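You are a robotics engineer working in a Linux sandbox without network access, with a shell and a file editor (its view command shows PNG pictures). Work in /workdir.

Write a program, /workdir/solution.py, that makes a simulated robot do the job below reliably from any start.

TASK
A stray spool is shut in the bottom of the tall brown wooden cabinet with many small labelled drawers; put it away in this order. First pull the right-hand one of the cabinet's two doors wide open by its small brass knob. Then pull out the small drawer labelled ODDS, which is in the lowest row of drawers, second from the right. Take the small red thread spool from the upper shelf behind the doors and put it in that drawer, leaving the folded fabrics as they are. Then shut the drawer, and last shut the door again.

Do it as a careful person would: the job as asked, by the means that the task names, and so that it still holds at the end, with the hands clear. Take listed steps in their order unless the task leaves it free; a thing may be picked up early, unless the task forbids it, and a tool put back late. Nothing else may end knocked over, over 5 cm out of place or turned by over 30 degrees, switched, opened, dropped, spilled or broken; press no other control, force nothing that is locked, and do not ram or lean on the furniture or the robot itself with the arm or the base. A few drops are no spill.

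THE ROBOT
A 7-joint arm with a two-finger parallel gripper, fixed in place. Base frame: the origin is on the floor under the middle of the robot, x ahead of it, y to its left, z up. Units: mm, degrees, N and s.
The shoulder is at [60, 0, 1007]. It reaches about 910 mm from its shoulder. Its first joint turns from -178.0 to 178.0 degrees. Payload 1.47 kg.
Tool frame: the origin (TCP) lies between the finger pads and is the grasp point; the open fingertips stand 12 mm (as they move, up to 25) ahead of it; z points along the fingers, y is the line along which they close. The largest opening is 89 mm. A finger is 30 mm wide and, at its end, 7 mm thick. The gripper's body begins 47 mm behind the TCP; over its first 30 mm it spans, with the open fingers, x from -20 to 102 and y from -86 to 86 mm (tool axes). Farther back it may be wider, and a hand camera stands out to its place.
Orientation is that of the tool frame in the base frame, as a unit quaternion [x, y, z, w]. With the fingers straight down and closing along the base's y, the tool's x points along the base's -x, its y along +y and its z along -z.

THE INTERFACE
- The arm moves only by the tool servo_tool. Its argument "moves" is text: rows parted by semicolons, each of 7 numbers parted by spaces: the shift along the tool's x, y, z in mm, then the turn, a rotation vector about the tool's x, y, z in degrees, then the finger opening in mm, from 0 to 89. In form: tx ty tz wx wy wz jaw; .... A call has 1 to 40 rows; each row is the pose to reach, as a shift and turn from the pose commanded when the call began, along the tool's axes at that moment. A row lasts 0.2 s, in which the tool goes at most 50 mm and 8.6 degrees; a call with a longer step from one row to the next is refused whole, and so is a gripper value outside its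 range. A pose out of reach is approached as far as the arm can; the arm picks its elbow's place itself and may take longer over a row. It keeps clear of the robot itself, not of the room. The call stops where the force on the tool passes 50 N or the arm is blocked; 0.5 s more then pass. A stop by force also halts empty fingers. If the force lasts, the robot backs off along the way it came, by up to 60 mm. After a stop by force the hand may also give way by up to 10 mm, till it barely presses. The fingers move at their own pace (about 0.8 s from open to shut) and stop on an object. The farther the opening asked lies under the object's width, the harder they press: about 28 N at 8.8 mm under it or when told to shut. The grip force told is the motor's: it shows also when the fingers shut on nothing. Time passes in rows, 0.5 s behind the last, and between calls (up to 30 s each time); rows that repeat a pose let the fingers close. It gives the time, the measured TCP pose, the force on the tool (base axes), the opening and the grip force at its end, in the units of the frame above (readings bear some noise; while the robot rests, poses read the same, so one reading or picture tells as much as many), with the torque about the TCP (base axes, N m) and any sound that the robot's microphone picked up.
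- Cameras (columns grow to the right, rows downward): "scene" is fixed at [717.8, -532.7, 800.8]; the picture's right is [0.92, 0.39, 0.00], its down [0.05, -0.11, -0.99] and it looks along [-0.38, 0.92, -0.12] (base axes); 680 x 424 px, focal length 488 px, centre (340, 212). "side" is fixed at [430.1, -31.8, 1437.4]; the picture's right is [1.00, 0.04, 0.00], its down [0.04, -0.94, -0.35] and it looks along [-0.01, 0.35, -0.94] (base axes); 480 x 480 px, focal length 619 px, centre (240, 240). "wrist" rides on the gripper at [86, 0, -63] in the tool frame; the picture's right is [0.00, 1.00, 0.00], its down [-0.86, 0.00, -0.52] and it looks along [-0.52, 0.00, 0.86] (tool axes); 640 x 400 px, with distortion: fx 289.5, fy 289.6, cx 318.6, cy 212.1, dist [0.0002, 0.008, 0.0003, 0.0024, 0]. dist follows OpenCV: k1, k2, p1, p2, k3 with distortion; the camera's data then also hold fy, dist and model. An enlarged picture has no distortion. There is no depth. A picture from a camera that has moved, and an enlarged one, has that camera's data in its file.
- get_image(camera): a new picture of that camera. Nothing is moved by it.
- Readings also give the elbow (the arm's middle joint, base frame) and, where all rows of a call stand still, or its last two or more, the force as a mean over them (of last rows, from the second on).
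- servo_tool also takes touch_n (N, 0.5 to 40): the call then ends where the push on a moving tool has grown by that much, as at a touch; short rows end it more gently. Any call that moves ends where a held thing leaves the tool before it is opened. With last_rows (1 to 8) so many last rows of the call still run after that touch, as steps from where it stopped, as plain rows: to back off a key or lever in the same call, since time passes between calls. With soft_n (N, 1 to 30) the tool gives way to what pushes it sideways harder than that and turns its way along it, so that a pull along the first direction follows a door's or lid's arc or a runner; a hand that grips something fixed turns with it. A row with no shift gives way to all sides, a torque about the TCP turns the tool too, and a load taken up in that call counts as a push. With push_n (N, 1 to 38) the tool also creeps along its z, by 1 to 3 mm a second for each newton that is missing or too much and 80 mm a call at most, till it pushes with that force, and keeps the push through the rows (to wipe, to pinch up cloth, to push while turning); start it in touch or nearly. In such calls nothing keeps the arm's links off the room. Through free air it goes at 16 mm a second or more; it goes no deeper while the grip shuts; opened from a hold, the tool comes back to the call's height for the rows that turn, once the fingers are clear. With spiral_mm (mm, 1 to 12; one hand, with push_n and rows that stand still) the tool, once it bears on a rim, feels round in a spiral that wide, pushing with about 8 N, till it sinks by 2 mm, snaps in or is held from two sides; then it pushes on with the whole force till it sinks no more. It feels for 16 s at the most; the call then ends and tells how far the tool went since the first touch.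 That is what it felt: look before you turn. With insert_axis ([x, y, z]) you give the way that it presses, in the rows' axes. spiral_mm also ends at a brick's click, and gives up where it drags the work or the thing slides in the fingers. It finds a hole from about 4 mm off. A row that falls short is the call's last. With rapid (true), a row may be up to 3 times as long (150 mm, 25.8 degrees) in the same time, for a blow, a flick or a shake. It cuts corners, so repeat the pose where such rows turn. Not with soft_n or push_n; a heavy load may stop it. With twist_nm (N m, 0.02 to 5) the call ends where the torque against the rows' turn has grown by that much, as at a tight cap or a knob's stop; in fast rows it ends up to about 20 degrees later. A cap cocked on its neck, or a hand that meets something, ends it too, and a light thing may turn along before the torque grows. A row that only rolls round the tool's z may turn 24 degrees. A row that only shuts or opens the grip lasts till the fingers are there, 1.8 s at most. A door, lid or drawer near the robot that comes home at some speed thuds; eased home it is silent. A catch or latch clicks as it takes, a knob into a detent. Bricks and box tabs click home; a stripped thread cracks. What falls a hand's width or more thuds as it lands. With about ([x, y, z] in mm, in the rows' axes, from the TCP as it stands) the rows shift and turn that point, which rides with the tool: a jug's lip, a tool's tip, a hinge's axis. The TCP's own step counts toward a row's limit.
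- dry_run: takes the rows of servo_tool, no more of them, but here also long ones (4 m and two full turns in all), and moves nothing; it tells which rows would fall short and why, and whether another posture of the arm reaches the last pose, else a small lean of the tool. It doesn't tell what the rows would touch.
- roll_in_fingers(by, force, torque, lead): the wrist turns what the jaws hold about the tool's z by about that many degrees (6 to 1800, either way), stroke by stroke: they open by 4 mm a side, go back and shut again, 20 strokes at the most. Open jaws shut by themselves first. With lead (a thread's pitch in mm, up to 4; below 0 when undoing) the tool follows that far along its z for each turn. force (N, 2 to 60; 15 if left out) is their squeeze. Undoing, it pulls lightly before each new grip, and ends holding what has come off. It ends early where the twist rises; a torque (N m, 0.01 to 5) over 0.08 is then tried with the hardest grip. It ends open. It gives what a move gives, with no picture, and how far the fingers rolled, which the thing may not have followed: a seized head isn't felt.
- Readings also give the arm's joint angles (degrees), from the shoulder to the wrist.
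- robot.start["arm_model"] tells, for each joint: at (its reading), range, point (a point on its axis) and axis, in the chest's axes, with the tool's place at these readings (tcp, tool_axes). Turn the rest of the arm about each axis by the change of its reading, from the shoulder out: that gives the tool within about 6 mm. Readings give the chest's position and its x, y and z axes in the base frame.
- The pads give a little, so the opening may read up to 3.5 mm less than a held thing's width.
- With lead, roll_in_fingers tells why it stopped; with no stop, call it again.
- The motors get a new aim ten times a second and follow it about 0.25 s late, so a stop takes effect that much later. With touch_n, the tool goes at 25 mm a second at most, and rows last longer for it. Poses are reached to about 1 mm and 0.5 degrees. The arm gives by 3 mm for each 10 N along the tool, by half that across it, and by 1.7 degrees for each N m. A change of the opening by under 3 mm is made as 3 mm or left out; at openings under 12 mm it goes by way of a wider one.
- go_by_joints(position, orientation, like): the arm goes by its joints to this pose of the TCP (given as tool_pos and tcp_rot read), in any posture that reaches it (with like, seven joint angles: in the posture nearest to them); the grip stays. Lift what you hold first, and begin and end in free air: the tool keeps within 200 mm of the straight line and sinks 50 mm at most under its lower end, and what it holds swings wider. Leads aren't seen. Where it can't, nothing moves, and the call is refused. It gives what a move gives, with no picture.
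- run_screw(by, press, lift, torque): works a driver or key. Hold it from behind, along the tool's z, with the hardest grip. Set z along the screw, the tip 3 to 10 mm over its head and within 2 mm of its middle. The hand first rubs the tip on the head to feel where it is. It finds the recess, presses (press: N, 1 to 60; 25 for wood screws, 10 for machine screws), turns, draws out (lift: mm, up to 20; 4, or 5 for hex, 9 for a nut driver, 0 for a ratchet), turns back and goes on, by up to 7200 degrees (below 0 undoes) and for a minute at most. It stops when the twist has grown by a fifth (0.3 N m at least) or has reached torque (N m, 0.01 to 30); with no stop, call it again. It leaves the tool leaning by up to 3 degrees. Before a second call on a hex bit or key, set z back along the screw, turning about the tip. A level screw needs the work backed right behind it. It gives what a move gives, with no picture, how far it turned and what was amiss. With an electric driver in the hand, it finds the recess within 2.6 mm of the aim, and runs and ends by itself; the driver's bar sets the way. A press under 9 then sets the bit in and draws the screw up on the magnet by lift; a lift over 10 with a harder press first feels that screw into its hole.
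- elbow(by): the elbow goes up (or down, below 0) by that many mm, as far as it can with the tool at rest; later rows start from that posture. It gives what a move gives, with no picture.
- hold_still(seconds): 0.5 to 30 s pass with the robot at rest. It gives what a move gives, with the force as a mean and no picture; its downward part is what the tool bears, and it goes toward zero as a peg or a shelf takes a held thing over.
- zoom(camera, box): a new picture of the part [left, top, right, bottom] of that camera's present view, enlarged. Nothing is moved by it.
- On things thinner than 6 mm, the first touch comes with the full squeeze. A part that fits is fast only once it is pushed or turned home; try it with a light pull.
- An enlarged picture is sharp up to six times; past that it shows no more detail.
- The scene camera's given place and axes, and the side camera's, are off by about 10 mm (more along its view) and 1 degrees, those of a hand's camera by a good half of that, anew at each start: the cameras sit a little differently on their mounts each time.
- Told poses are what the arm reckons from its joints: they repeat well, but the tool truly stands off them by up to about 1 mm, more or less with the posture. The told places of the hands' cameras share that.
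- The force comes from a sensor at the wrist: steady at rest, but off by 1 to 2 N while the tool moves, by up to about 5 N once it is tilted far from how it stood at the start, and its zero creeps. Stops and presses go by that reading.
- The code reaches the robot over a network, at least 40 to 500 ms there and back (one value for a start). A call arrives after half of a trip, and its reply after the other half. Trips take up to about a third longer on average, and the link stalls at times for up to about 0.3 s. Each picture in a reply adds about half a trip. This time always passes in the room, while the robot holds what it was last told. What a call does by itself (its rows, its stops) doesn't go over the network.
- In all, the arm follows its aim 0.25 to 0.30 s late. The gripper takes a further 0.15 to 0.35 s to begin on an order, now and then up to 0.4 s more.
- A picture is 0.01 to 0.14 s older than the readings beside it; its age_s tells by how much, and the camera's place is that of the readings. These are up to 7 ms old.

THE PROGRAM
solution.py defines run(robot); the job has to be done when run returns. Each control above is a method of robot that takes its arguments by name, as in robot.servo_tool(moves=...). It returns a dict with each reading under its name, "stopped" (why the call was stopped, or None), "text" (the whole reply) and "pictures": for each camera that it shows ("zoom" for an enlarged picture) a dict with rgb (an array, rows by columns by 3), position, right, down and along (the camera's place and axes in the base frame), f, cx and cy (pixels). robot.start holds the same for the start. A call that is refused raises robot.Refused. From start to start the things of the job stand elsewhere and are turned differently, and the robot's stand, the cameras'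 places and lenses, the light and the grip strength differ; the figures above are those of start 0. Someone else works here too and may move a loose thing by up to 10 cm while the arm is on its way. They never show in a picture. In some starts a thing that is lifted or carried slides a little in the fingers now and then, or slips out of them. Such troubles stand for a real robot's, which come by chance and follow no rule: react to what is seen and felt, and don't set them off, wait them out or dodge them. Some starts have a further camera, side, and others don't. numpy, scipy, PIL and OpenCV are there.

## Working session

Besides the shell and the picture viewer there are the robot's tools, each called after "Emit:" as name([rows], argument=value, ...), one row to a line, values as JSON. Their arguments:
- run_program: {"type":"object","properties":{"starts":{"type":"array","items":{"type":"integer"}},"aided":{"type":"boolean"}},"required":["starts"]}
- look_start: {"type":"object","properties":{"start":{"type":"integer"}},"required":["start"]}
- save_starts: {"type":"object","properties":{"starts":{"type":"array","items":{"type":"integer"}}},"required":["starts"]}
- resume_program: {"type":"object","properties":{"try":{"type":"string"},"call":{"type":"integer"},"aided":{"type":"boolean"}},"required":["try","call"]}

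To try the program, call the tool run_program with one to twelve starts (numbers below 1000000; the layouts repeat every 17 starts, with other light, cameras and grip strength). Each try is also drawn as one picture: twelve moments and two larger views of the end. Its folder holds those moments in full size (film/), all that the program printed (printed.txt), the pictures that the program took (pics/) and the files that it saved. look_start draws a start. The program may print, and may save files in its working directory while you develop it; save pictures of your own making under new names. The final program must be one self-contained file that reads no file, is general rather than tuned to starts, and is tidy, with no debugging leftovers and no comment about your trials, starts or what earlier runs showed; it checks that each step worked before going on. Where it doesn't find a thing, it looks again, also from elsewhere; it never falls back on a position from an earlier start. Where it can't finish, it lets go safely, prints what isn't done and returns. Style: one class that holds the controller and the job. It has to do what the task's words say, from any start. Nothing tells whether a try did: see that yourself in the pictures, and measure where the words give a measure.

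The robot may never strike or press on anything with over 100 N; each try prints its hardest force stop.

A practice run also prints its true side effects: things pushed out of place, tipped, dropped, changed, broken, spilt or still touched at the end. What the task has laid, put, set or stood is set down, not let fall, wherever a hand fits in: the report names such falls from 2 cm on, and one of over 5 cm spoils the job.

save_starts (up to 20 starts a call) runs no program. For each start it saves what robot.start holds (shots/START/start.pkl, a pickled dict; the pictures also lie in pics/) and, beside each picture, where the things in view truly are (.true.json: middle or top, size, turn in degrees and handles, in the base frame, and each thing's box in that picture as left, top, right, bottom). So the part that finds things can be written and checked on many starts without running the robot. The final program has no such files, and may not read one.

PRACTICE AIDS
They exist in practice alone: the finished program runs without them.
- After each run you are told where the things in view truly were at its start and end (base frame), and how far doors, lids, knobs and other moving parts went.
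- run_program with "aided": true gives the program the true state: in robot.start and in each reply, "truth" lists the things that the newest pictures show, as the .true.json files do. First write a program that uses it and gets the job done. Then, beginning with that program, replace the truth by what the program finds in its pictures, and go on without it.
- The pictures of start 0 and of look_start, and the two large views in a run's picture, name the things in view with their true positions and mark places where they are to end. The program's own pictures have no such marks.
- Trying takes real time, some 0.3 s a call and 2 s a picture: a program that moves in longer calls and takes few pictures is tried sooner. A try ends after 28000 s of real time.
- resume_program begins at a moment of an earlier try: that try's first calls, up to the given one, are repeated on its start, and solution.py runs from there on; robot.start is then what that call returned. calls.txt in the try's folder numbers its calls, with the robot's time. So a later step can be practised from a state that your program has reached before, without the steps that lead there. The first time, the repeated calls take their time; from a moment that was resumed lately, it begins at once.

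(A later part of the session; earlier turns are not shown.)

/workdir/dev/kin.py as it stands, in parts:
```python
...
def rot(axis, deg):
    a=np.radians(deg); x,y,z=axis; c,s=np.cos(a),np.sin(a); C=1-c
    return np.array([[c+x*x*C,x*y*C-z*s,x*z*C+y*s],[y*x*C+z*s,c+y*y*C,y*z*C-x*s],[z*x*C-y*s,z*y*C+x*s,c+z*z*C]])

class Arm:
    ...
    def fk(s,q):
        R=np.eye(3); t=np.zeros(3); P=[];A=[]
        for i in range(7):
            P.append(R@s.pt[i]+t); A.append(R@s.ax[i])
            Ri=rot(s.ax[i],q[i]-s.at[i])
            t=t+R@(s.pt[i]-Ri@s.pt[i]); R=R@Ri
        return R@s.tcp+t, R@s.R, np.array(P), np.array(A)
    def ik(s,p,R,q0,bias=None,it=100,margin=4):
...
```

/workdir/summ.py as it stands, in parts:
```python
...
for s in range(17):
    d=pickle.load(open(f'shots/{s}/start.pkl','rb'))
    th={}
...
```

```bash
cd /workdir; cat > dev/lib.py <<'E'
import pickle, cv2
np.set_printoptions(precision=1,suppress=True,linewidth=160)
Z=np.array([0,0,1.])
class X:
    def __init__(s,robot):
        s.r=robot; s.last=robot.start; s.n=0
        if 'arm_model' in robot.start: s.arm=Arm(robot.start)
        else: s.arm=Arm(pickle.load(open('/workdir/shots/0/start.pkl','rb')))
        s.sync(); s.jaw=89
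    def frame(s,pivot,yaw):
        s.D=np.array([np.cos(np.radians(yaw)),np.sin(np.radians(yaw)),0]); s.U=np.cross(s.D,Z)
        s.O=np.array([pivot[0],pivot[1],0.])-299*s.U; s.B=np.array([s.U,s.D,Z]).T
    def W(s,u,d,z): return s.O+s.B@np.array([u,d,z],float)
    def C(s,p): return s.B.T@(np.array(p)-s.O)
    def ori(s,head,pitch,roll=0):
        h=rot(Z,head)@s.D; c,n=np.cos(np.radians(pitch)),np.sin(np.radians(pitch))
        z=c*h-n*Z; x=n*h+c*Z
        return np.array([x,np.cross(z,x),z]).T@rot(Z,roll)
    def sync(s):
        s.p=np.array(s.last['tool_pos'],float); s.R=Rot.from_quat(s.last['tcp_rot']).as_matrix()
    def show(s,tag=''):
        l=s.last
        print(tag,'t',l['time_s'],'pos',s.C(l['tool_pos']),'F',s.B.T@np.array(l['ft_force']),'T',l['wrist_torque'],'w',l['gripper_width'],l['grasp_force'],'q',l['joint angles'],'stop',l['stopped'])
    def joints(s,p,R,bias=None):
        q0=np.array(s.last['joint angles']) if bias is None else np.array(bias,float)
        q,ok=s.arm.ik(p,R,q0,q0)
        print('ik',q,ok)
        s.last=s.r.go_by_joints(position=[float(v) for v in p],orientation=[float(v) for v in Rot.from_matrix(R).as_quat()],like=[float(v) for v in q]); s.sync(); s.show('joints')
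    def path(s,poses,jaw=None,step=30,turn=6,hold=0,**kw):
        if jaw is not None: s.jaw=jaw
        pts=[]; p0,R0=s.p,s.R
        for p,R in poses:
            w=Rot.from_matrix(R0.T@R).as_rotvec()
            n=max(1,int(np.ceil(max(np.linalg.norm(p-p0)/step,np.degrees(np.linalg.norm(w))/turn))))
            for k in range(1,n+1): pts.append((p0+(p-p0)*k/n,R0@Rot.from_rotvec(w*k/n).as_matrix()))
            p0,R0=p,R
        pts+=[pts[-1]]*hold
        while pts:
            part,pts=pts[:40],pts[40:]
            rows=['%.2f %.2f %.2f %.3f %.3f %.3f %.1f'%(*(s.R.T@(p-s.p)),*Rot.from_matrix(s.R.T@R).as_rotvec(degrees=True),s.jaw) for p,R in part]
            s.last=s.r.servo_tool(moves='; '.join(rows),**kw)
            s.p,s.R=part[-1]
            if s.last['stopped'] or 'soft_n' in kw: s.sync()
            if s.last['stopped']: break
        s.show('path')
    def to(s,p,R=None,**kw): s.path([(p,s.R if R is None else R)],**kw)
    def grip(s,jaw): s.to(s.p,jaw=jaw,hold=1)
    def pic(s,cam='wrist',box=None):
        r=s.r.get_image(camera=cam) if box is None else s.r.zoom(camera=cam,box=box)
        p=list(r['pictures'].values())[0]
        pickle.dump(p,open('pic%02d.pkl'%s.n,'wb')); s.n+=1
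        return p
E
cat > dev/e1.py <<'E'
def run(robot):
    s=X(robot); s.frame((682,260),45)
    s.joints(s.W(0,-280,720),s.ori(0,0),[45,0,0,130,0,-40,0])
    print(s.last['text']); print(s.last.keys())
    s.pic()
    s.to(s.W(40,-120,560),s.ori(0,15))
    print(s.last['text']); print(s.last.keys(), s.last['pictures'].keys())
    s.pic(); s.pic('wrist',[220,100,420,300])
    s.to(s.W(-60,-80,540),s.ori(-50,0,0))
    s.pic(); s.pic('wrist',[220,50,420,250])
    s.to(s.W(0,-140,700),s.ori(0,0,0))
    s.to(s.W(120,-90,727),s.ori(0,15,0))
    s.pic(); s.pic('wrist',[220,100,420,300])
    s.pic('scene',[300,100,520,320])
    s.grip(0); s.pic()
    s.grip(22); s.pic()
E
cat dev/kin.py dev/lib.py dev/e1.py > solution.py
```

```text
(no output)
```

Emit:
run_program(starts=[10], aided=true)

```text
start 10: the program crashed; ended at 0 s after 1 calls; force stops 0; side effects: none; picture: runs/002_start10/film.png
truly, at the start (base frame, mm): button cabinet right door middle [583.0, 371.0, 381.0], turned to 0.0 degrees (shut 0.0, open 100.0); odds drawer middle [611.0, 442.0, 728.0], slid to 0.0 (shut 0.0, open 144.0); brown large button drawer middle [526.0, 526.0, 983.0], slid to 0.0 (shut 0.0, open 144.0); black large button drawer middle [526.0, 526.0, 898.0], slid to 0.0 (shut 0.0, open 144.0); yellow large button drawer middle [526.0, 526.0, 1068.0], slid to 0.0 (shut 0.0, open 144.0); purple large button drawer middle [441.0, 611.0, 983.0], slid to 0.0 (shut 0.0, open 144.0); beige large button drawer middle [611.0, 442.0, 983.0], slid to 0.0 (shut 0.0, open 144.0); grey large button drawer middle [441.0, 611.0, 898.0], slid to 0.0 (shut 0.0, open 144.0); thimbles drawer middle [611.0, 442.0, 898.0], slid to 0.0 (shut 0.0, open 144.0); chalk drawer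 middle [526.0, 526.0, 813.0], slid to 0.0 (shut 0.0, open 144.0); orange large button drawer middle [441.0, 611.0, 1068.0], slid to 0.0 (shut 0.0, open 144.0); green large button drawer middle [611.0, 442.0, 1068.0], slid to 0.0 (shut 0.0, open 144.0); blanks drawer middle [441.0, 611.0, 813.0], slid to 0.0 (shut 0.0, open 144.0); tapes drawer middle [611.0, 442.0, 813.0], slid to 0.0 (shut 0.0, open 144.0); spares drawer middle [526.0, 526.0, 728.0], slid to 0.0 (shut 0.0, open 144.0); white small button drawer middle [441.0, 611.0, 1153.0], slid to 0.0 (shut 0.0, open 144.0)
truly, at the end (base frame, mm): button cabinet right door middle [583.0, 371.0, 381.0], turned to 0.0 degrees (shut 0.0, open 100.0); odds drawer middle [611.0, 442.0, 728.0], slid to 0.0 (shut 0.0, open 144.0); brown large button drawer middle [526.0, 526.0, 983.0], slid to 0.0 (shut 0.0, open 144.0); black large button drawer middle [526.0, 526.0, 898.0], slid to 0.0 (shut 0.0, open 144.0); yellow large button drawer middle [526.0, 526.0, 1068.0], slid to 0.0 (shut 0.0, open 144.0); beige large button drawer middle [611.0, 442.0, 983.0], slid to 0.0 (shut 0.0, open 144.0); purple large button drawer middle [441.0, 611.0, 983.0], slid to 0.0 (shut 0.0, open 144.0); thimbles drawer middle [611.0, 442.0, 898.0], slid to 0.0 (shut 0.0, open 144.0); grey large button drawer middle [441.0, 611.0, 898.0], slid to 0.0 (shut 0.0, open 144.0); chalk drawer middle [526.0, 526.0, 813.0], slid to 0.0 (shut 0.0, open 144.0); green large button drawer middle [611.0, 442.0, 1068.0], slid to 0.0 (shut 0.0, open 144.0); orange large button drawer middle [441.0, 611.0, 1068.0], slid to 0.0 (shut 0.0, open 144.0); tapes drawer middle [611.0, 442.0, 813.0], slid to 0.0 (shut 0.0, open 144.0); blanks drawer middle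 [441.0, 611.0, 813.0], slid to 0.0 (shut 0.0, open 144.0); spares drawer middle [526.0, 526.0, 728.0], slid to 0.0 (shut 0.0, open 144.0); white small button drawer middle [441.0, 611.0, 1153.0], slid to 0.0 (shut 0.0, open 144.0)
truly, parts that move: button cabinet right door turns from 0 (shut) to 100 (open) degrees: 0 at the start, 0 to 0 on the way, 0 at the end; odds drawer slides from 0 (shut) to 144 (open) mm: 0 at the start, 0 to 0 on the way, 0 at the end; brown large button drawer slides from 0 (shut) to 144 (open) mm: 0 at the start, 0 to 0 on the way, 0 at the end; black large button drawer slides from 0 (shut) to 144 (open) mm: 0 at the start, 0 to 0 on the way, 0 at the end; yellow large button drawer slides from 0 (shut) to 144 (open) mm: 0 at the start, 0 to 0 on the way, 0 at the end; purple large button drawer slides from 0 (shut) to 144 (open) mm: 0 at the start, 0 to 0 on the way, 0 at the end; beige large button drawer slides from 0 (shut) to 144 (open) mm: 0 at the start, 0 to 0 on the way, 0 at the end; grey large button drawer slides from 0 (shut) to 144 (open) mm: 0 at the start, 0 to 0 on the way, 0 at the end
ik [122.  103.7 -18.1 142.1  70.6 -91.   67.7] True
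Traceback (most recent call last):
  File "solution.py", line 92, in run
    s.joints(s.W(0,-280,720),s.ori(0,0),[45,0,0,130,0,-40,0])
    ~~~~~~~~^^^^^^^^^^^^^^^^^^^^^^^^^^^^^^^^^^^^^^^^^^^^^^^^^
  File "solution.py", line 65, in joints
    s.last=s.r.go_by_joints(position=[float(v) for v in p],orientation=[float(v) for v in Rot.from_matrix(R).as_quat()],like=[float(v) for v in q]); s.sync(); s.show('joints')
           ~~~~~~~~~~~~~~~~^^^^^^^^^^^^^^^^^^^^^^^^^^^^^^^^^^^^^^^^^^^^^^^^^^^^^^^^^^^^^^^^^^^^^^^^^^^^^^^^^^^^^^^^^^^^^^^^^^^^^^^^^^^^^^^^^^^^^^^^
Refused: it found no way there; nothing moved
```

```bash
cd /workdir; cat > t.py <<'E'
import pickle,sys,cv2; sys.path.insert(0,'dev')
from kin import *
def proj(c,P):
    d=np.atleast_2d(P)-c['position']; z=d@c['along']
    return np.c_[c['cx']+c['f']*(d@c['right'])/z,c['cy']+c['f']*(d@c['down'])/z]
ims=[]
for s in (3,4,2,15):
    d=pickle.load(open(f'shots/{s}/start.pkl','rb')); c=d['pictures']['scene']
    im=cv2.resize(c['rgb'][:,:340,::-1],None,fx=2,fy=2); im=(255*(im/255.)**0.6).astype(np.uint8)
    for x in range(-200,201,50):
        for y in range(-200,201,50):
            u=(proj(c,[x,y,740])[0]*2).astype(int); cv2.circle(im,tuple(map(int,u)),2,(0,0,255) if x%100 or y%100 else (0,255,0),-1)
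            if abs(x) in(200,0) and abs(y) in (200,0): cv2.putText(im,f'{x},{y}',tuple(map(int,u)),0,.4,(0,255,255))
    ims.append(im[100:800])
cv2.imwrite('v.png',np.vstack([np.hstack(ims[:2]),np.hstack(ims[2:])]))
E
python3 t.py
```

```text
(no output)
```

View /workdir/v.png

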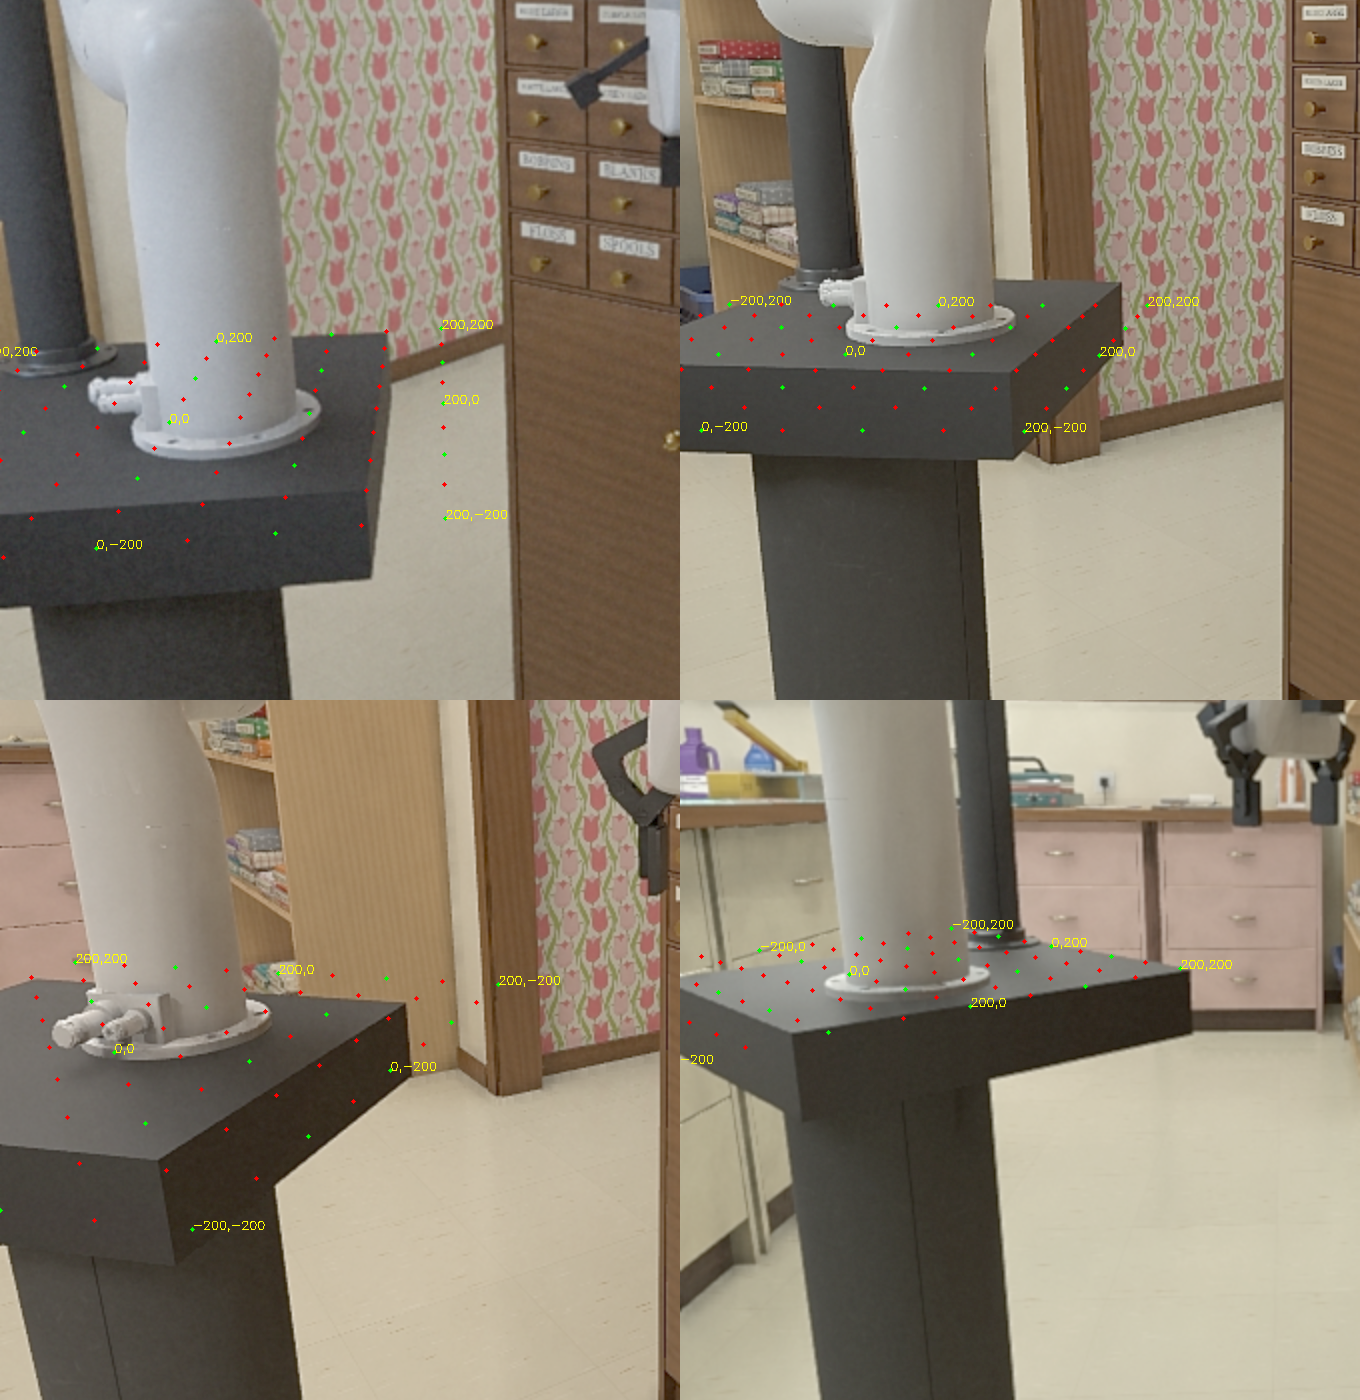

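```bash
cd /workdir; cat > t.py <<'E'
import pickle,sys,cv2; sys.path.insert(0,'dev')
from kin import *
np.set_printoptions(precision=0,suppress=True)
C={s:pickle.load(open(f'shots/{s}/start.pkl','rb'))['pictures']['scene'] for s in (3,4,2,15)}
off={3:(0,0),4:(680,0),2:(0,700),15:(680,700)}
def ray(s,x,y):
    c=C[s]; u=(x-off[s][0])/2; v=(y-off[s][1]+100)/2
    d=c['along']+(u-c['cx'])/c['f']*c['right']+(v-c['cy'])/c['f']*c['down']; return c['position'],d/np.linalg.norm(d)
def tri(L):
    A=np.zeros((3,3));b=np.zeros(3)
    for l in L:
        o,d=ray(*l); M=np.eye(3)-np.outer(d,d); A+=M;b+=M@o
    return np.linalg.solve(A,b)
print(tri([(3,368,490),(4,1010,373),(2,406,1004),(15,792,1033)]))
print(tri([(3,372,576),(4,1014,459),(2,411,1076),(15,802,1120)]))
print(tri([(3,388,332),(4,1121,282),(15,1190,970)]))
print('mast',tri([(3,50,355),(4,826,277),(15,997,942)]))
o,d=ray(2,158,1160); print(o+d*(740-o[2])/d[2])
E
python3 t.py
```

```text
[ 161. -121.  738.]
[ 159. -121.  675.]
[157. 248. 736.]
mast [-130.  217.  742.]
[-140. -138.  740.]
```

```bash
cd /workdir; cat > t.py <<'E'
import pickle,sys; 
exec(open('dev/kin.py').read()); exec(open('dev/lib.py').read())
class Rb: start=pickle.load(open('shots/0/start.pkl','rb'))
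s=X(Rb); s.frame((718,224),45)
rng=np.random.default_rng(0)
def sols(p,R):
    out=[]
    for k in range(30):
        q0=np.array([rng.uniform(-90,120),rng.uniform(0,90),rng.uniform(-90,90),rng.uniform(40,140),rng.uniform(-170,170),rng.uniform(-80,100),rng.uniform(-170,170)])
        q,ok=s.arm.ik(p,R,q0)
        if ok:
            P=s.arm.fk(q)[2]
            if P[3][2]>1000: out.append((s.C(P[3]),s.C(P[5]),q))
    out.sort(key=lambda o:(o[2][5]>0,o[0][0]))
    for o in out[::2]: print('  ',*o)
print('steep'); sols(s.W(40,-24,550),s.ori(0,55,180))
print('top'); sols(s.W(40,-24,550),s.ori(0,25,0))
E
python3 t.py
```

```text
steep
   [ -49.  -329.2 1018. ] [  98.5 -205.4  724.3] [  57.9   79.   -29.3   97.8  -33.5  -37.3 -129.8]
   [  17.4 -329.5 1043.2] [  52.  -227.1  709.1] [  40.8   72.9   -4.4  102.5  -12.8  -31.  -171. ]
   [  17.4 -329.5 1043.2] [  51.9 -227.1  709.1] [  40.8   72.9   -4.4  102.5  -12.8  -31.  -171. ]
   [  42.3 -332.8 1043.7] [  28.2 -227.1  709.1] [ 34.2  72.8   5.5 103.1  -1.8 -30.3 171. ]
   [  77.7 -340.1 1034.9] [  -4.1 -216.3  716.7] [ 24.7  75.   19.9 102.3  14.6 -31.2 144.4]
   [  93.4 -344.7 1027. ] [ -15.9 -207.8  722.6] [ 20.5  77.   26.4 101.3  21.3 -32.4 132.6]
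   [-166.7 -372.1 1003.1] [ -35.5 -158.6  757. ] [ 84.1  83.3 -42.9  94.  141.4  31.3  83.5]
   [   2.2 -331.6 1062.5] [  18.  -106.   793.9] [ 43.3  69.1  -1.5  83.6 162.    8.1  16.8]
   [  26.3 -333.2 1061.1] [  37.1 -103.4  795.7] [ 37.7  69.4   3.2  82.6 171.    6.8   2.1]
   [  68.2 -340.3 1056. ] [  72.9 -109.4  791.4] [  28.    70.5   11.    82.6 -171.     6.8  -25.7]
   [ 151.2 -373.5 1030.8] [ 112.6 -147.1  765.1] [   7.5   76.5   29.8   87.9 -146.2   15.1  -72.8]
   [ 178.6 -391.9 1012.4] [ 115.8 -160.7  755.6] [   0.1   80.8   37.3   90.1 -142.6   20.   -85.5]
top
   [  75.  -341.2 1049.7] [  51.7 -215.9  722.4] [ 26.9  71.7  10.  102.2 168.9  56.6 171. ]
   [  75.  -341.2 1049.7] [  51.8 -215.9  722.4] [ 26.9  71.7  10.  102.2 168.9  56.6 171. ]
   [ 146.  -369.7 1025. ] [  71.8 -218.5  716.9] [  9.5  77.3  25.  101.1 162.8  52.5 155.2]
```

```bash
cd /workdir; cat > dev/e1.py <<'E'
def run(robot):
    s=X(robot); s.frame((718,224),45)
    s.joints(s.W(60,-170,760),s.ori(0,65,180),[15,30,25,120,10,20,140])
    print(s.last['text']); print(s.last.keys())
    s.pic()
    s.to(s.W(40,-90,620),s.ori(0,55,180))
    print(s.last['text']); print(s.last.keys(), s.last['pictures'].keys())
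    s.pic(); s.pic('scene')
    s.to(s.W(40,-60,570),s.ori(0,55,180))
    s.pic(); s.pic('wrist',[220,100,420,300])
    s.to(s.W(100,-70,590),s.ori(70,80,180))
    s.pic(); s.pic('scene')
    s.to(s.W(120,-90,760),s.ori(20,55,180))
    s.pic(); s.pic('wrist',[220,100,420,300])
    s.pic('scene',[300,100,520,320])
    s.grip(0); s.pic(); s.pic('scene',[300,100,520,320])
    s.grip(22); s.pic()
E
cat dev/kin.py dev/lib.py dev/e1.py > solution.py
```

```text
(no output)
```

Emit:
run_program(starts=[0], aided=true)

```text
start 0: the program ran to its end; ended at 25 s after 20 calls; force stops 0; side effects: none; picture: runs/003_start0/film.png
truly, at the start (base frame, mm): button cabinet right door middle [618.0, 335.0, 381.0], turned to 0.0 degrees (shut 0.0, open 100.0); odds drawer middle [646.0, 406.0, 728.0], slid to 0.0 (shut 0.0, open 144.0); black large button drawer middle [562.0, 491.0, 898.0], slid to 0.0 (shut 0.0, open 144.0); chalk drawer middle [562.0, 491.0, 813.0], slid to 0.0 (shut 0.0, open 144.0); thimbles drawer middle [646.0, 406.0, 898.0], slid to 0.0 (shut 0.0, open 144.0); tapes drawer middle [646.0, 406.0, 813.0], slid to 0.0 (shut 0.0, open 144.0); brown large button drawer middle [562.0, 491.0, 983.0], slid to 0.0 (shut 0.0, open 144.0); spares drawer middle [562.0, 491.0, 728.0], slid to 0.0 (shut 0.0, open 144.0); grey large button drawer middle [477.0, 576.0, 898.0], slid to 0.0 (shut 0.0, open 144.0); blanks drawer middle [477.0, 576.0, 813.0], slid to 0.0 (shut 0.0, open 144.0); beige large button drawer middle [646.0, 406.0, 983.0], slid to 0.0 (shut 0.0, open 144.0); purple large button drawer middle [477.0, 576.0, 983.0], slid to 0.0 (shut 0.0, open 144.0); spools drawer middle [477.0, 576.0, 728.0], slid to 0.0 (shut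 0.0, open 144.0); yellow large button drawer middle [562.0, 491.0, 1068.0], slid to 0.0 (shut 0.0, open 144.0); snaps drawer middle [731.0, 321.0, 898.0], slid to 0.0 (shut 0.0, open 144.0); tabs drawer middle [731.0, 321.0, 813.0], slid to 0.0 (shut 0.0, open 144.0)
truly, at the end (base frame, mm): button cabinet right door middle [618.0, 335.0, 381.0], turned to -0.0 degrees (shut 0.0, open 100.0); odds drawer middle [646.0, 406.0, 728.0], slid to 0.0 (shut 0.0, open 144.0); tapes drawer middle [646.0, 406.0, 813.0], slid to 0.0 (shut 0.0, open 144.0); mends drawer middle [731.0, 321.0, 728.0], slid to 0.0 (shut 0.0, open 144.0); spares drawer middle [562.0, 491.0, 728.0], slid to 0.0 (shut 0.0, open 144.0); tabs drawer middle [731.0, 321.0, 813.0], slid to 0.0 (shut 0.0, open 144.0); chalk drawer middle [562.0, 491.0, 813.0], slid to 0.0 (shut 0.0, open 144.0); thimbles drawer middle [646.0, 406.0, 898.0], slid to 0.0 (shut 0.0, open 144.0); snaps drawer middle [731.0, 321.0, 898.0], slid to 0.0 (shut 0.0, open 144.0); black large button drawer middle [562.0, 491.0, 898.0], slid to 0.0 (shut 0.0, open 144.0); beige large button drawer middle [646.0, 406.0, 983.0], slid to 0.0 (shut 0.0, open 144.0); spools drawer middle [477.0, 576.0, 728.0], slid to 0.0 (shut 0.0, open 144.0); blanks drawer middle [477.0, 576.0, 813.0], slid to 0.0 (shut 0.0, open 144.0); cream large button drawer middle [731.0, 321.0, 983.0], slid to 0.0 (shut 0.0, open 144.0); brown large button drawer middle [562.0, 491.0, 983.0], slid to 0.0 (shut 0.0, open 144.0); green large button drawer middle [646.0, 406.0, 1068.0], slid to 0.0 (shut 0.0, open 144.0)
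truly, parts that move: button cabinet right door turns from 0 (shut) to 100 (open) degrees: 0 at the start, 0 to 0 on the way, -0 at the end; odds drawer slides from 0 (shut) to 144 (open) mm: 0 at the start, 0 to 0 on the way, 0 at the end; black large button drawer slides from 0 (shut) to 144 (open) mm: 0 at the start, 0 to 0 on the way, 0 at the end; chalk drawer slides from 0 (shut) to 144 (open) mm: 0 at the start, 0 to 0 on the way, 0 at the end; thimbles drawer slides from 0 (shut) to 144 (open) mm: 0 at the start, 0 to 0 on the way, 0 at the end; tapes drawer slides from 0 (shut) to 144 (open) mm: 0 at the start, 0 to 0 on the way, 0 at the end; brown large button drawer slides from 0 (shut) to 144 (open) mm: 0 at the start, 0 to 0 on the way, 0 at the end; spares drawer slides from 0 (shut) to 144 (open) mm: 0 at the start, 0 to 0 on the way, 0 at the end
ik [ 13.3  19.1  25.6 149.4  20.4 -12.4 149.9] True
joints t 6.5 pos [  60.3 -169.8  759.7] F [ 0.1  0.1 -0.2] T [-0.01, 0.02, -0.01] w 88.8 0.0 q [12.6, 19.4, 27.7, 148.8, 26.9, -12.3, 144.5] stop None
time_s: 6.5
tool_pos: [429.1, 272.7, 759.7]
tcp_rot: [-0.372, 0.903, 0.082, 0.199]
ft_force: [0.2, 0.0, -0.2]
wrist_torque: [-0.01, 0.02, -0.01]
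gripper_width: 88.8
grasp_force: 0.0
joint angles: [12.6, 19.4, 27.7, 148.8, 26.9, -12.3, 144.5]
elbow: [192.9, 55.0, 1267.9]
chest position: [-0.2, -0.1, 1006.9]
chest axes: [[1.0, 0.0, 0.0], [0.0, 1.0, 0.0], [0.0, 0.0, 1.0]]
dict_keys(['stopped', 'text', 'time_s', 'tool_pos', 'tcp_rot', 'ft_force', 'wrist_torque', 'gripper_width', 'grasp_force', 'joint angles', 'elbow', 'chest position', 'chest axes', 'truth', 'pictures'])
path t 8.8 pos [ 39.4 -89.8 620.4] F [0.1 0.  0.2] T [-0.02, 0.04, -0.01] w 88.8 0.1 q [16.9, 60.5, 24.8, 125.9, 14.3, -39.0, 144.2] stop None
time_s: 8.8
tool_pos: [470.9, 344.1, 620.4]
tcp_rot: [-0.366, 0.88, 0.117, 0.278]
ft_force: [0.1, -0.1, 0.2]
wrist_torque: [-0.02, 0.04, -0.01]
gripper_width: 88.8
grasp_force: 0.1
joint angles: [16.9, 60.5, 24.8, 125.9, 14.3, -39.0, 144.2]
elbow: [320.0, 101.9, 1109.9]
joints allow a turn about the tool's z of: [120.0, -360.0]
chest position: [-0.2, -0.1, 1006.9]
chest axes: [[1.0, 0.0, 0.0], [0.0, 1.0, 0.0], [0.0, 0.0, 1.0]]
dict_keys(['stopped', 'text', 'time_s', 'tool_pos', 'tcp_rot', 'ft_force', 'wrist_torque', 'gripper_width', 'grasp_force', 'joint angles', 'elbow', "joints allow a turn about the tool's z of", 'chest position', 'chest axes', 'truth', 'pictures']) dict_keys([])
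path t 10.8 pos [ 39.1 -59.4 570.3] F [-0.2  0.2  0.1] T [-0.06, 0.0, -0.04] w 88.8 0.0 q [19.9, 70.8, 23.2, 113.0, 14.0, -36.8, 142.5] stop None
path t 15.0 pos [102.8 -76.8 588.5] F [  2.2 -13.8   2.3] T [0.8, -0.79, -0.66] w 88.8 0.0 q [10.7, 60.7, 19.8, 100.6, -19.1, 20.9, 104.5] stop None
path t 18.5 pos [118.9 -90.2 760.6] F [0.5 0.1 0. ] T [0.02, 0.05, 0.02] w 88.8 0.0 q [-18.9, 39.6, 45.5, 132.8, 3.9, -6.5, 124.2] stop None
path t 21.8 pos [120.  -89.7 760.5] F [0.1 0.  0.2] T [-0.02, 0.03, 0.0] w 0.0 22.6 q [-19.3, 39.9, 45.8, 132.6, 3.8, -6.3, 123.9] stop None
path t 24.4 pos [119.9 -89.7 760.4] F [ 0.4 -0.1  0.5] T [0.0, 0.04, 0.01] w 22.1 0.1 q [-19.3, 39.9, 45.8, 132.6, 3.8, -6.3, 123.9] stop None
```

```bash
cd /workdir; ls runs/003_start0 runs/003_start0/pics; cat runs/003_start0/calls.txt | cut -c1-150 | head -8; cat > mont.py <<'E'
import sys,cv2,numpy as np,glob
# usage: mont.py cols width files...
cols=int(sys.argv[1]); w=int(sys.argv[2]); fs=[f for a in sys.argv[3:] for f in sorted(glob.glob(a))]
h=int(w*0.625); out=np.zeros((h*((len(fs)+cols-1)//cols),w*cols,3),np.uint8)
for i,f in enumerate(fs):
    im=cv2.imread(f); k=min(w/im.shape[1],h/im.shape[0]); im=cv2.resize(im,None,fx=k,fy=k,interpolation=cv2.INTER_AREA)[:h,:w]
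    cv2.putText(im,f.split('/')[1][:12]+' '+f.split('/')[-1][:-4] if '/' in f else f,(3,12),0,.4,(0,255,255))
    out[(i//cols)*h:(i//cols)*h+im.shape[0],(i%cols)*w:(i%cols)*w+im.shape[1]]=im
cv2.imwrite('v.png',out)
E
python3 mont.py 3 600 'runs/003_start0/pics/00[1-9]*.png' 'runs/003_start0/pics/01*.png'
```

```text
runs/003_start0:
calls.txt
film
film.png
pic00.pkl
pic01.pkl
pic02.pkl
pic03.pkl
pic04.pkl
pic05.pkl
pic06.pkl
pic07.pkl
pic08.pkl
pic09.pkl
pic10.pkl
pic11.pkl
pic12.pkl
pics
printed.txt
solution.py

runs/003_start0/pics:
000_scene.json
000_scene.png
000_side.json
000_side.png
000_wrist.json
000_wrist.png
003_wrist.json
003_wrist.png
005_wrist.json
005_wrist.png
006_scene.json
006_scene.png
008_wrist.json
008_wrist.png
009_zoom.json
009_zoom.png
012_wrist.json
012_wrist.png
013_scene.json
013_scene.png
015_wrist.json
015_wrist.png
016_zoom.json
016_zoom.png
017_zoom.json
017_zoom.png
020_wrist.json
020_wrist.png
021_zoom.json
021_zoom.png
023_wrist.json
023_wrist.png
1 6.5 s go_by_joints
2 6.7 s get_image
3 8.8 s servo_tool
4 9.1 s get_image
5 9.4 s get_image
6 10.8 s servo_tool
7 11.0 s get_image
8 11.4 s zoom
```

View /workdir/v.png

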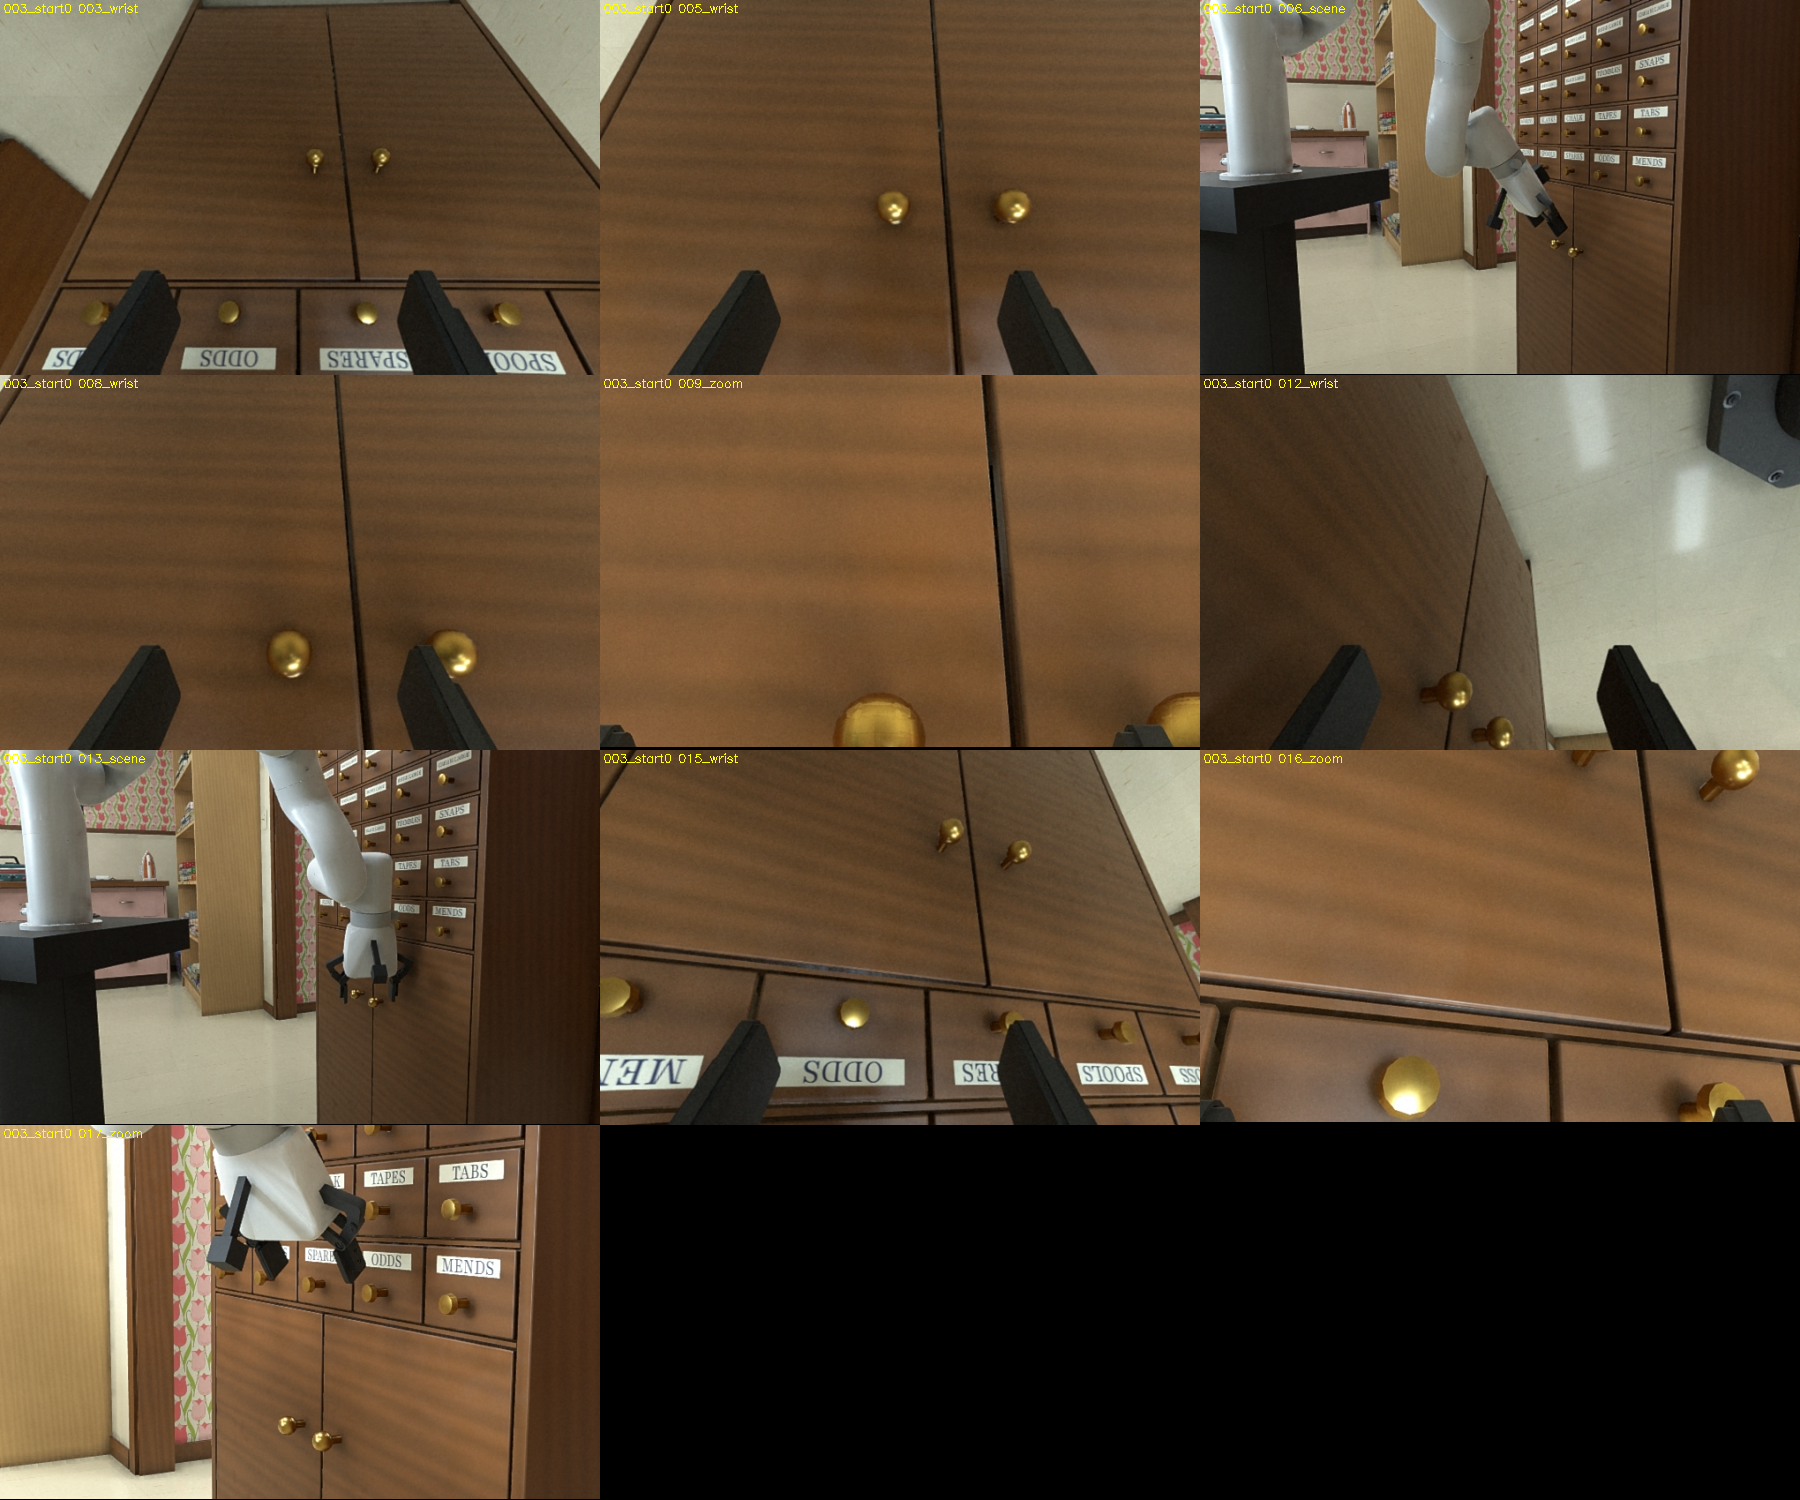

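```bash
cd /workdir; cat > an.py <<'E'
import pickle,sys,cv2,json,glob
exec(open('dev/kin.py').read()); exec(open('dev/lib.py').read())
def cab(pivot,yaw):
    class Rb: start=pickle.load(open('shots/0/start.pkl','rb'))
    s=X(Rb); s.frame(pivot,yaw); return s
def load(f):
    c=json.load(open(f[:-4]+'.json')); c={k:(np.array(v) if isinstance(v,list) else v) for k,v in c.items()}; c['rgb']=cv2.imread(f)[:,:,::-1].copy(); return c
def KK(c): return np.array([[c['f'],0,c['cx']],[0,c.get('fy',c['f']),c['cy']],[0,0,1]]),np.array(c.get('dist',np.zeros(5)),float)
def ray(c,x,y):
    n=cv2.undistortPoints(np.array([[[x,y]]],float),*KK(c))[0,0]
    d=c['along']+n[0]*c['right']+n[1]*c['down']; return c['position'],d/np.linalg.norm(d)
def proj(c,P):
    d=(np.atleast_2d(P)-c['position'])@np.array([c['right'],c['down'],c['along']]).T
    return cv2.projectPoints(d,np.zeros(3),np.zeros(3),*KK(c))[0][:,0]
def tri(L):
    A=np.zeros((3,3));b=np.zeros(3)
    for l in L:
        o,d=ray(*l); M=np.eye(3)-np.outer(d,d); A+=M;b+=M@o
    return np.linalg.solve(A,b)
def onplane(s,c,x,y,ax,val):
    o,d=ray(c,x,y); o=s.C(o); d=s.B.T@d; return o+d*(val-o[ax])/d[ax]
E
cat > t.py <<'E'
exec(open('an.py').read())
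s=cab((718,224),45)
P=lambda n:load(glob.glob(f'runs/003_start0/pics/{n:03d}_*.png')[0])
k=640/600
a,b,c,d,e=P(3),P(5),P(8),P(12),P(15)
print('R',s.C(tri([(a,315*k,158*k),(b,293*k,206*k),(c,289*k,278*k),(d,255*k,315*k),(e,352*k,81*k)])))
print('L',s.C(tri([(a,381*k,157*k),(b,412*k,206*k),(d,298*k,357*k),(e,419*k,102*k)])))
print('odds',s.C(tri([(a,229*k,312*k),(e,254*k,262*k)])))
print('gap top',s.C(tri([(a,357*k,281*k),(e,389*k,236*k)])))
ims=[]
for p,x,y in ((d,255*k,315*k),(e,352*k,81*k),(e,520*k,282*k),(a,95*k,312*k),(c,289*k,278*k)):
    x=int(x)-40;y=int(y)-40; ims.append(cv2.resize(p['rgb'][y:y+80,x:x+80,::-1],None,fx=4,fy=4,interpolation=cv2.INTER_CUBIC)); print(x,y)
cv2.imwrite('v.png',np.hstack(ims))
E
python3 t.py
```

```text
R [ 42.4 -25.9 552.5]
L [-40.3 -23.9 550.4]
odds [122.7 -17.8 728.9]
gap top [  1.3  -0.5 695. ]
232 296
335 46
514 260
61 292
268 256
```

View /workdir/v.png

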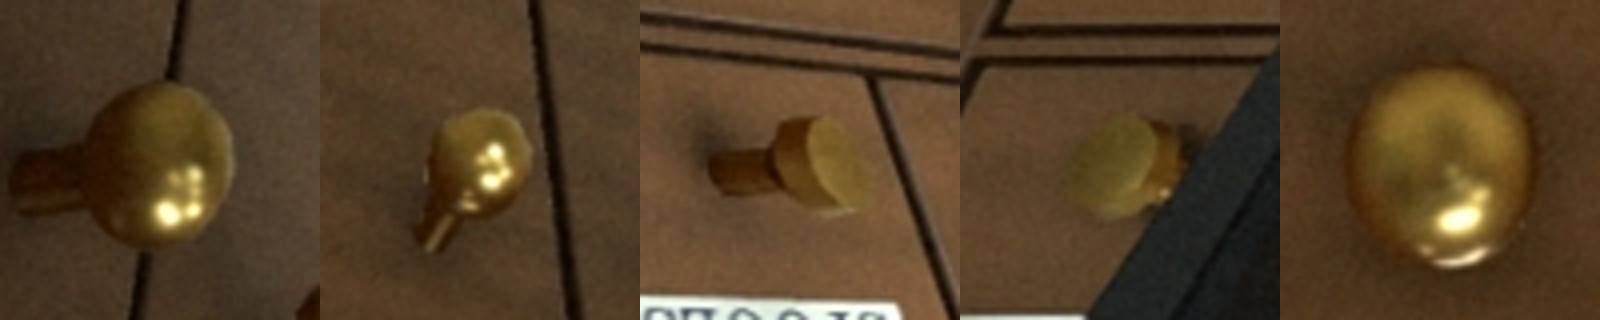

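```bash
cd /workdir; cat > dev/e1.py <<'E'
def door(s,a,pitch=55,back=13,lag=0):
    k=s.W(299,0,550)+rot(Z,a)@(s.B@np.array([-259,-24,0.]))
    R=s.ori(a-lag,pitch,180)
    return k-back*R[:,2],R
def run(robot):
    s=X(robot); s.frame((718,224),45)
    s.joints(s.W(60,-170,760),s.ori(0,65,180),[15,30,25,120,10,20,140])
    s.to(*door(s,0,back=70),jaw=50)
    s.to(*door(s,0),step=15,hold=1)
    s.pic()
    s.grip(0); s.pic()
    for a in (1,2,4,10,20,35,50,65,80,90,96):
        s.path([door(s,b) for b in np.linspace(getattr(s,'a',0),a,6)[1:]],hold=1); s.a=a
        print(a,[t['now'] for t in s.last['truth']['things'] if 'door' in t['name']] if isinstance(s.last['truth'],dict) else [t['now'] for t in s.last['truth'] if 'door' in t['name']], [l for l in s.last['text'].split('\n') if 'sound' in l or 'short' in l])
    s.pic(); s.pic('scene')
    s.grip(50)
    s.to(*door(s,96,back=70))
    s.to(s.p+Z*170)
    s.to(s.W(150,-260,780),s.ori(0,70,180))
    s.pic()
    s.to(s.W(120,-200,640),s.ori(0,60,180),jaw=89)
    s.pic()
    s.to(s.W(120,-120,540),s.ori(0,50,180))
    s.pic(); s.pic('scene'); s.pic('side')
E
cat dev/kin.py dev/lib.py dev/e1.py > solution.py
```

```text
(no output)
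```

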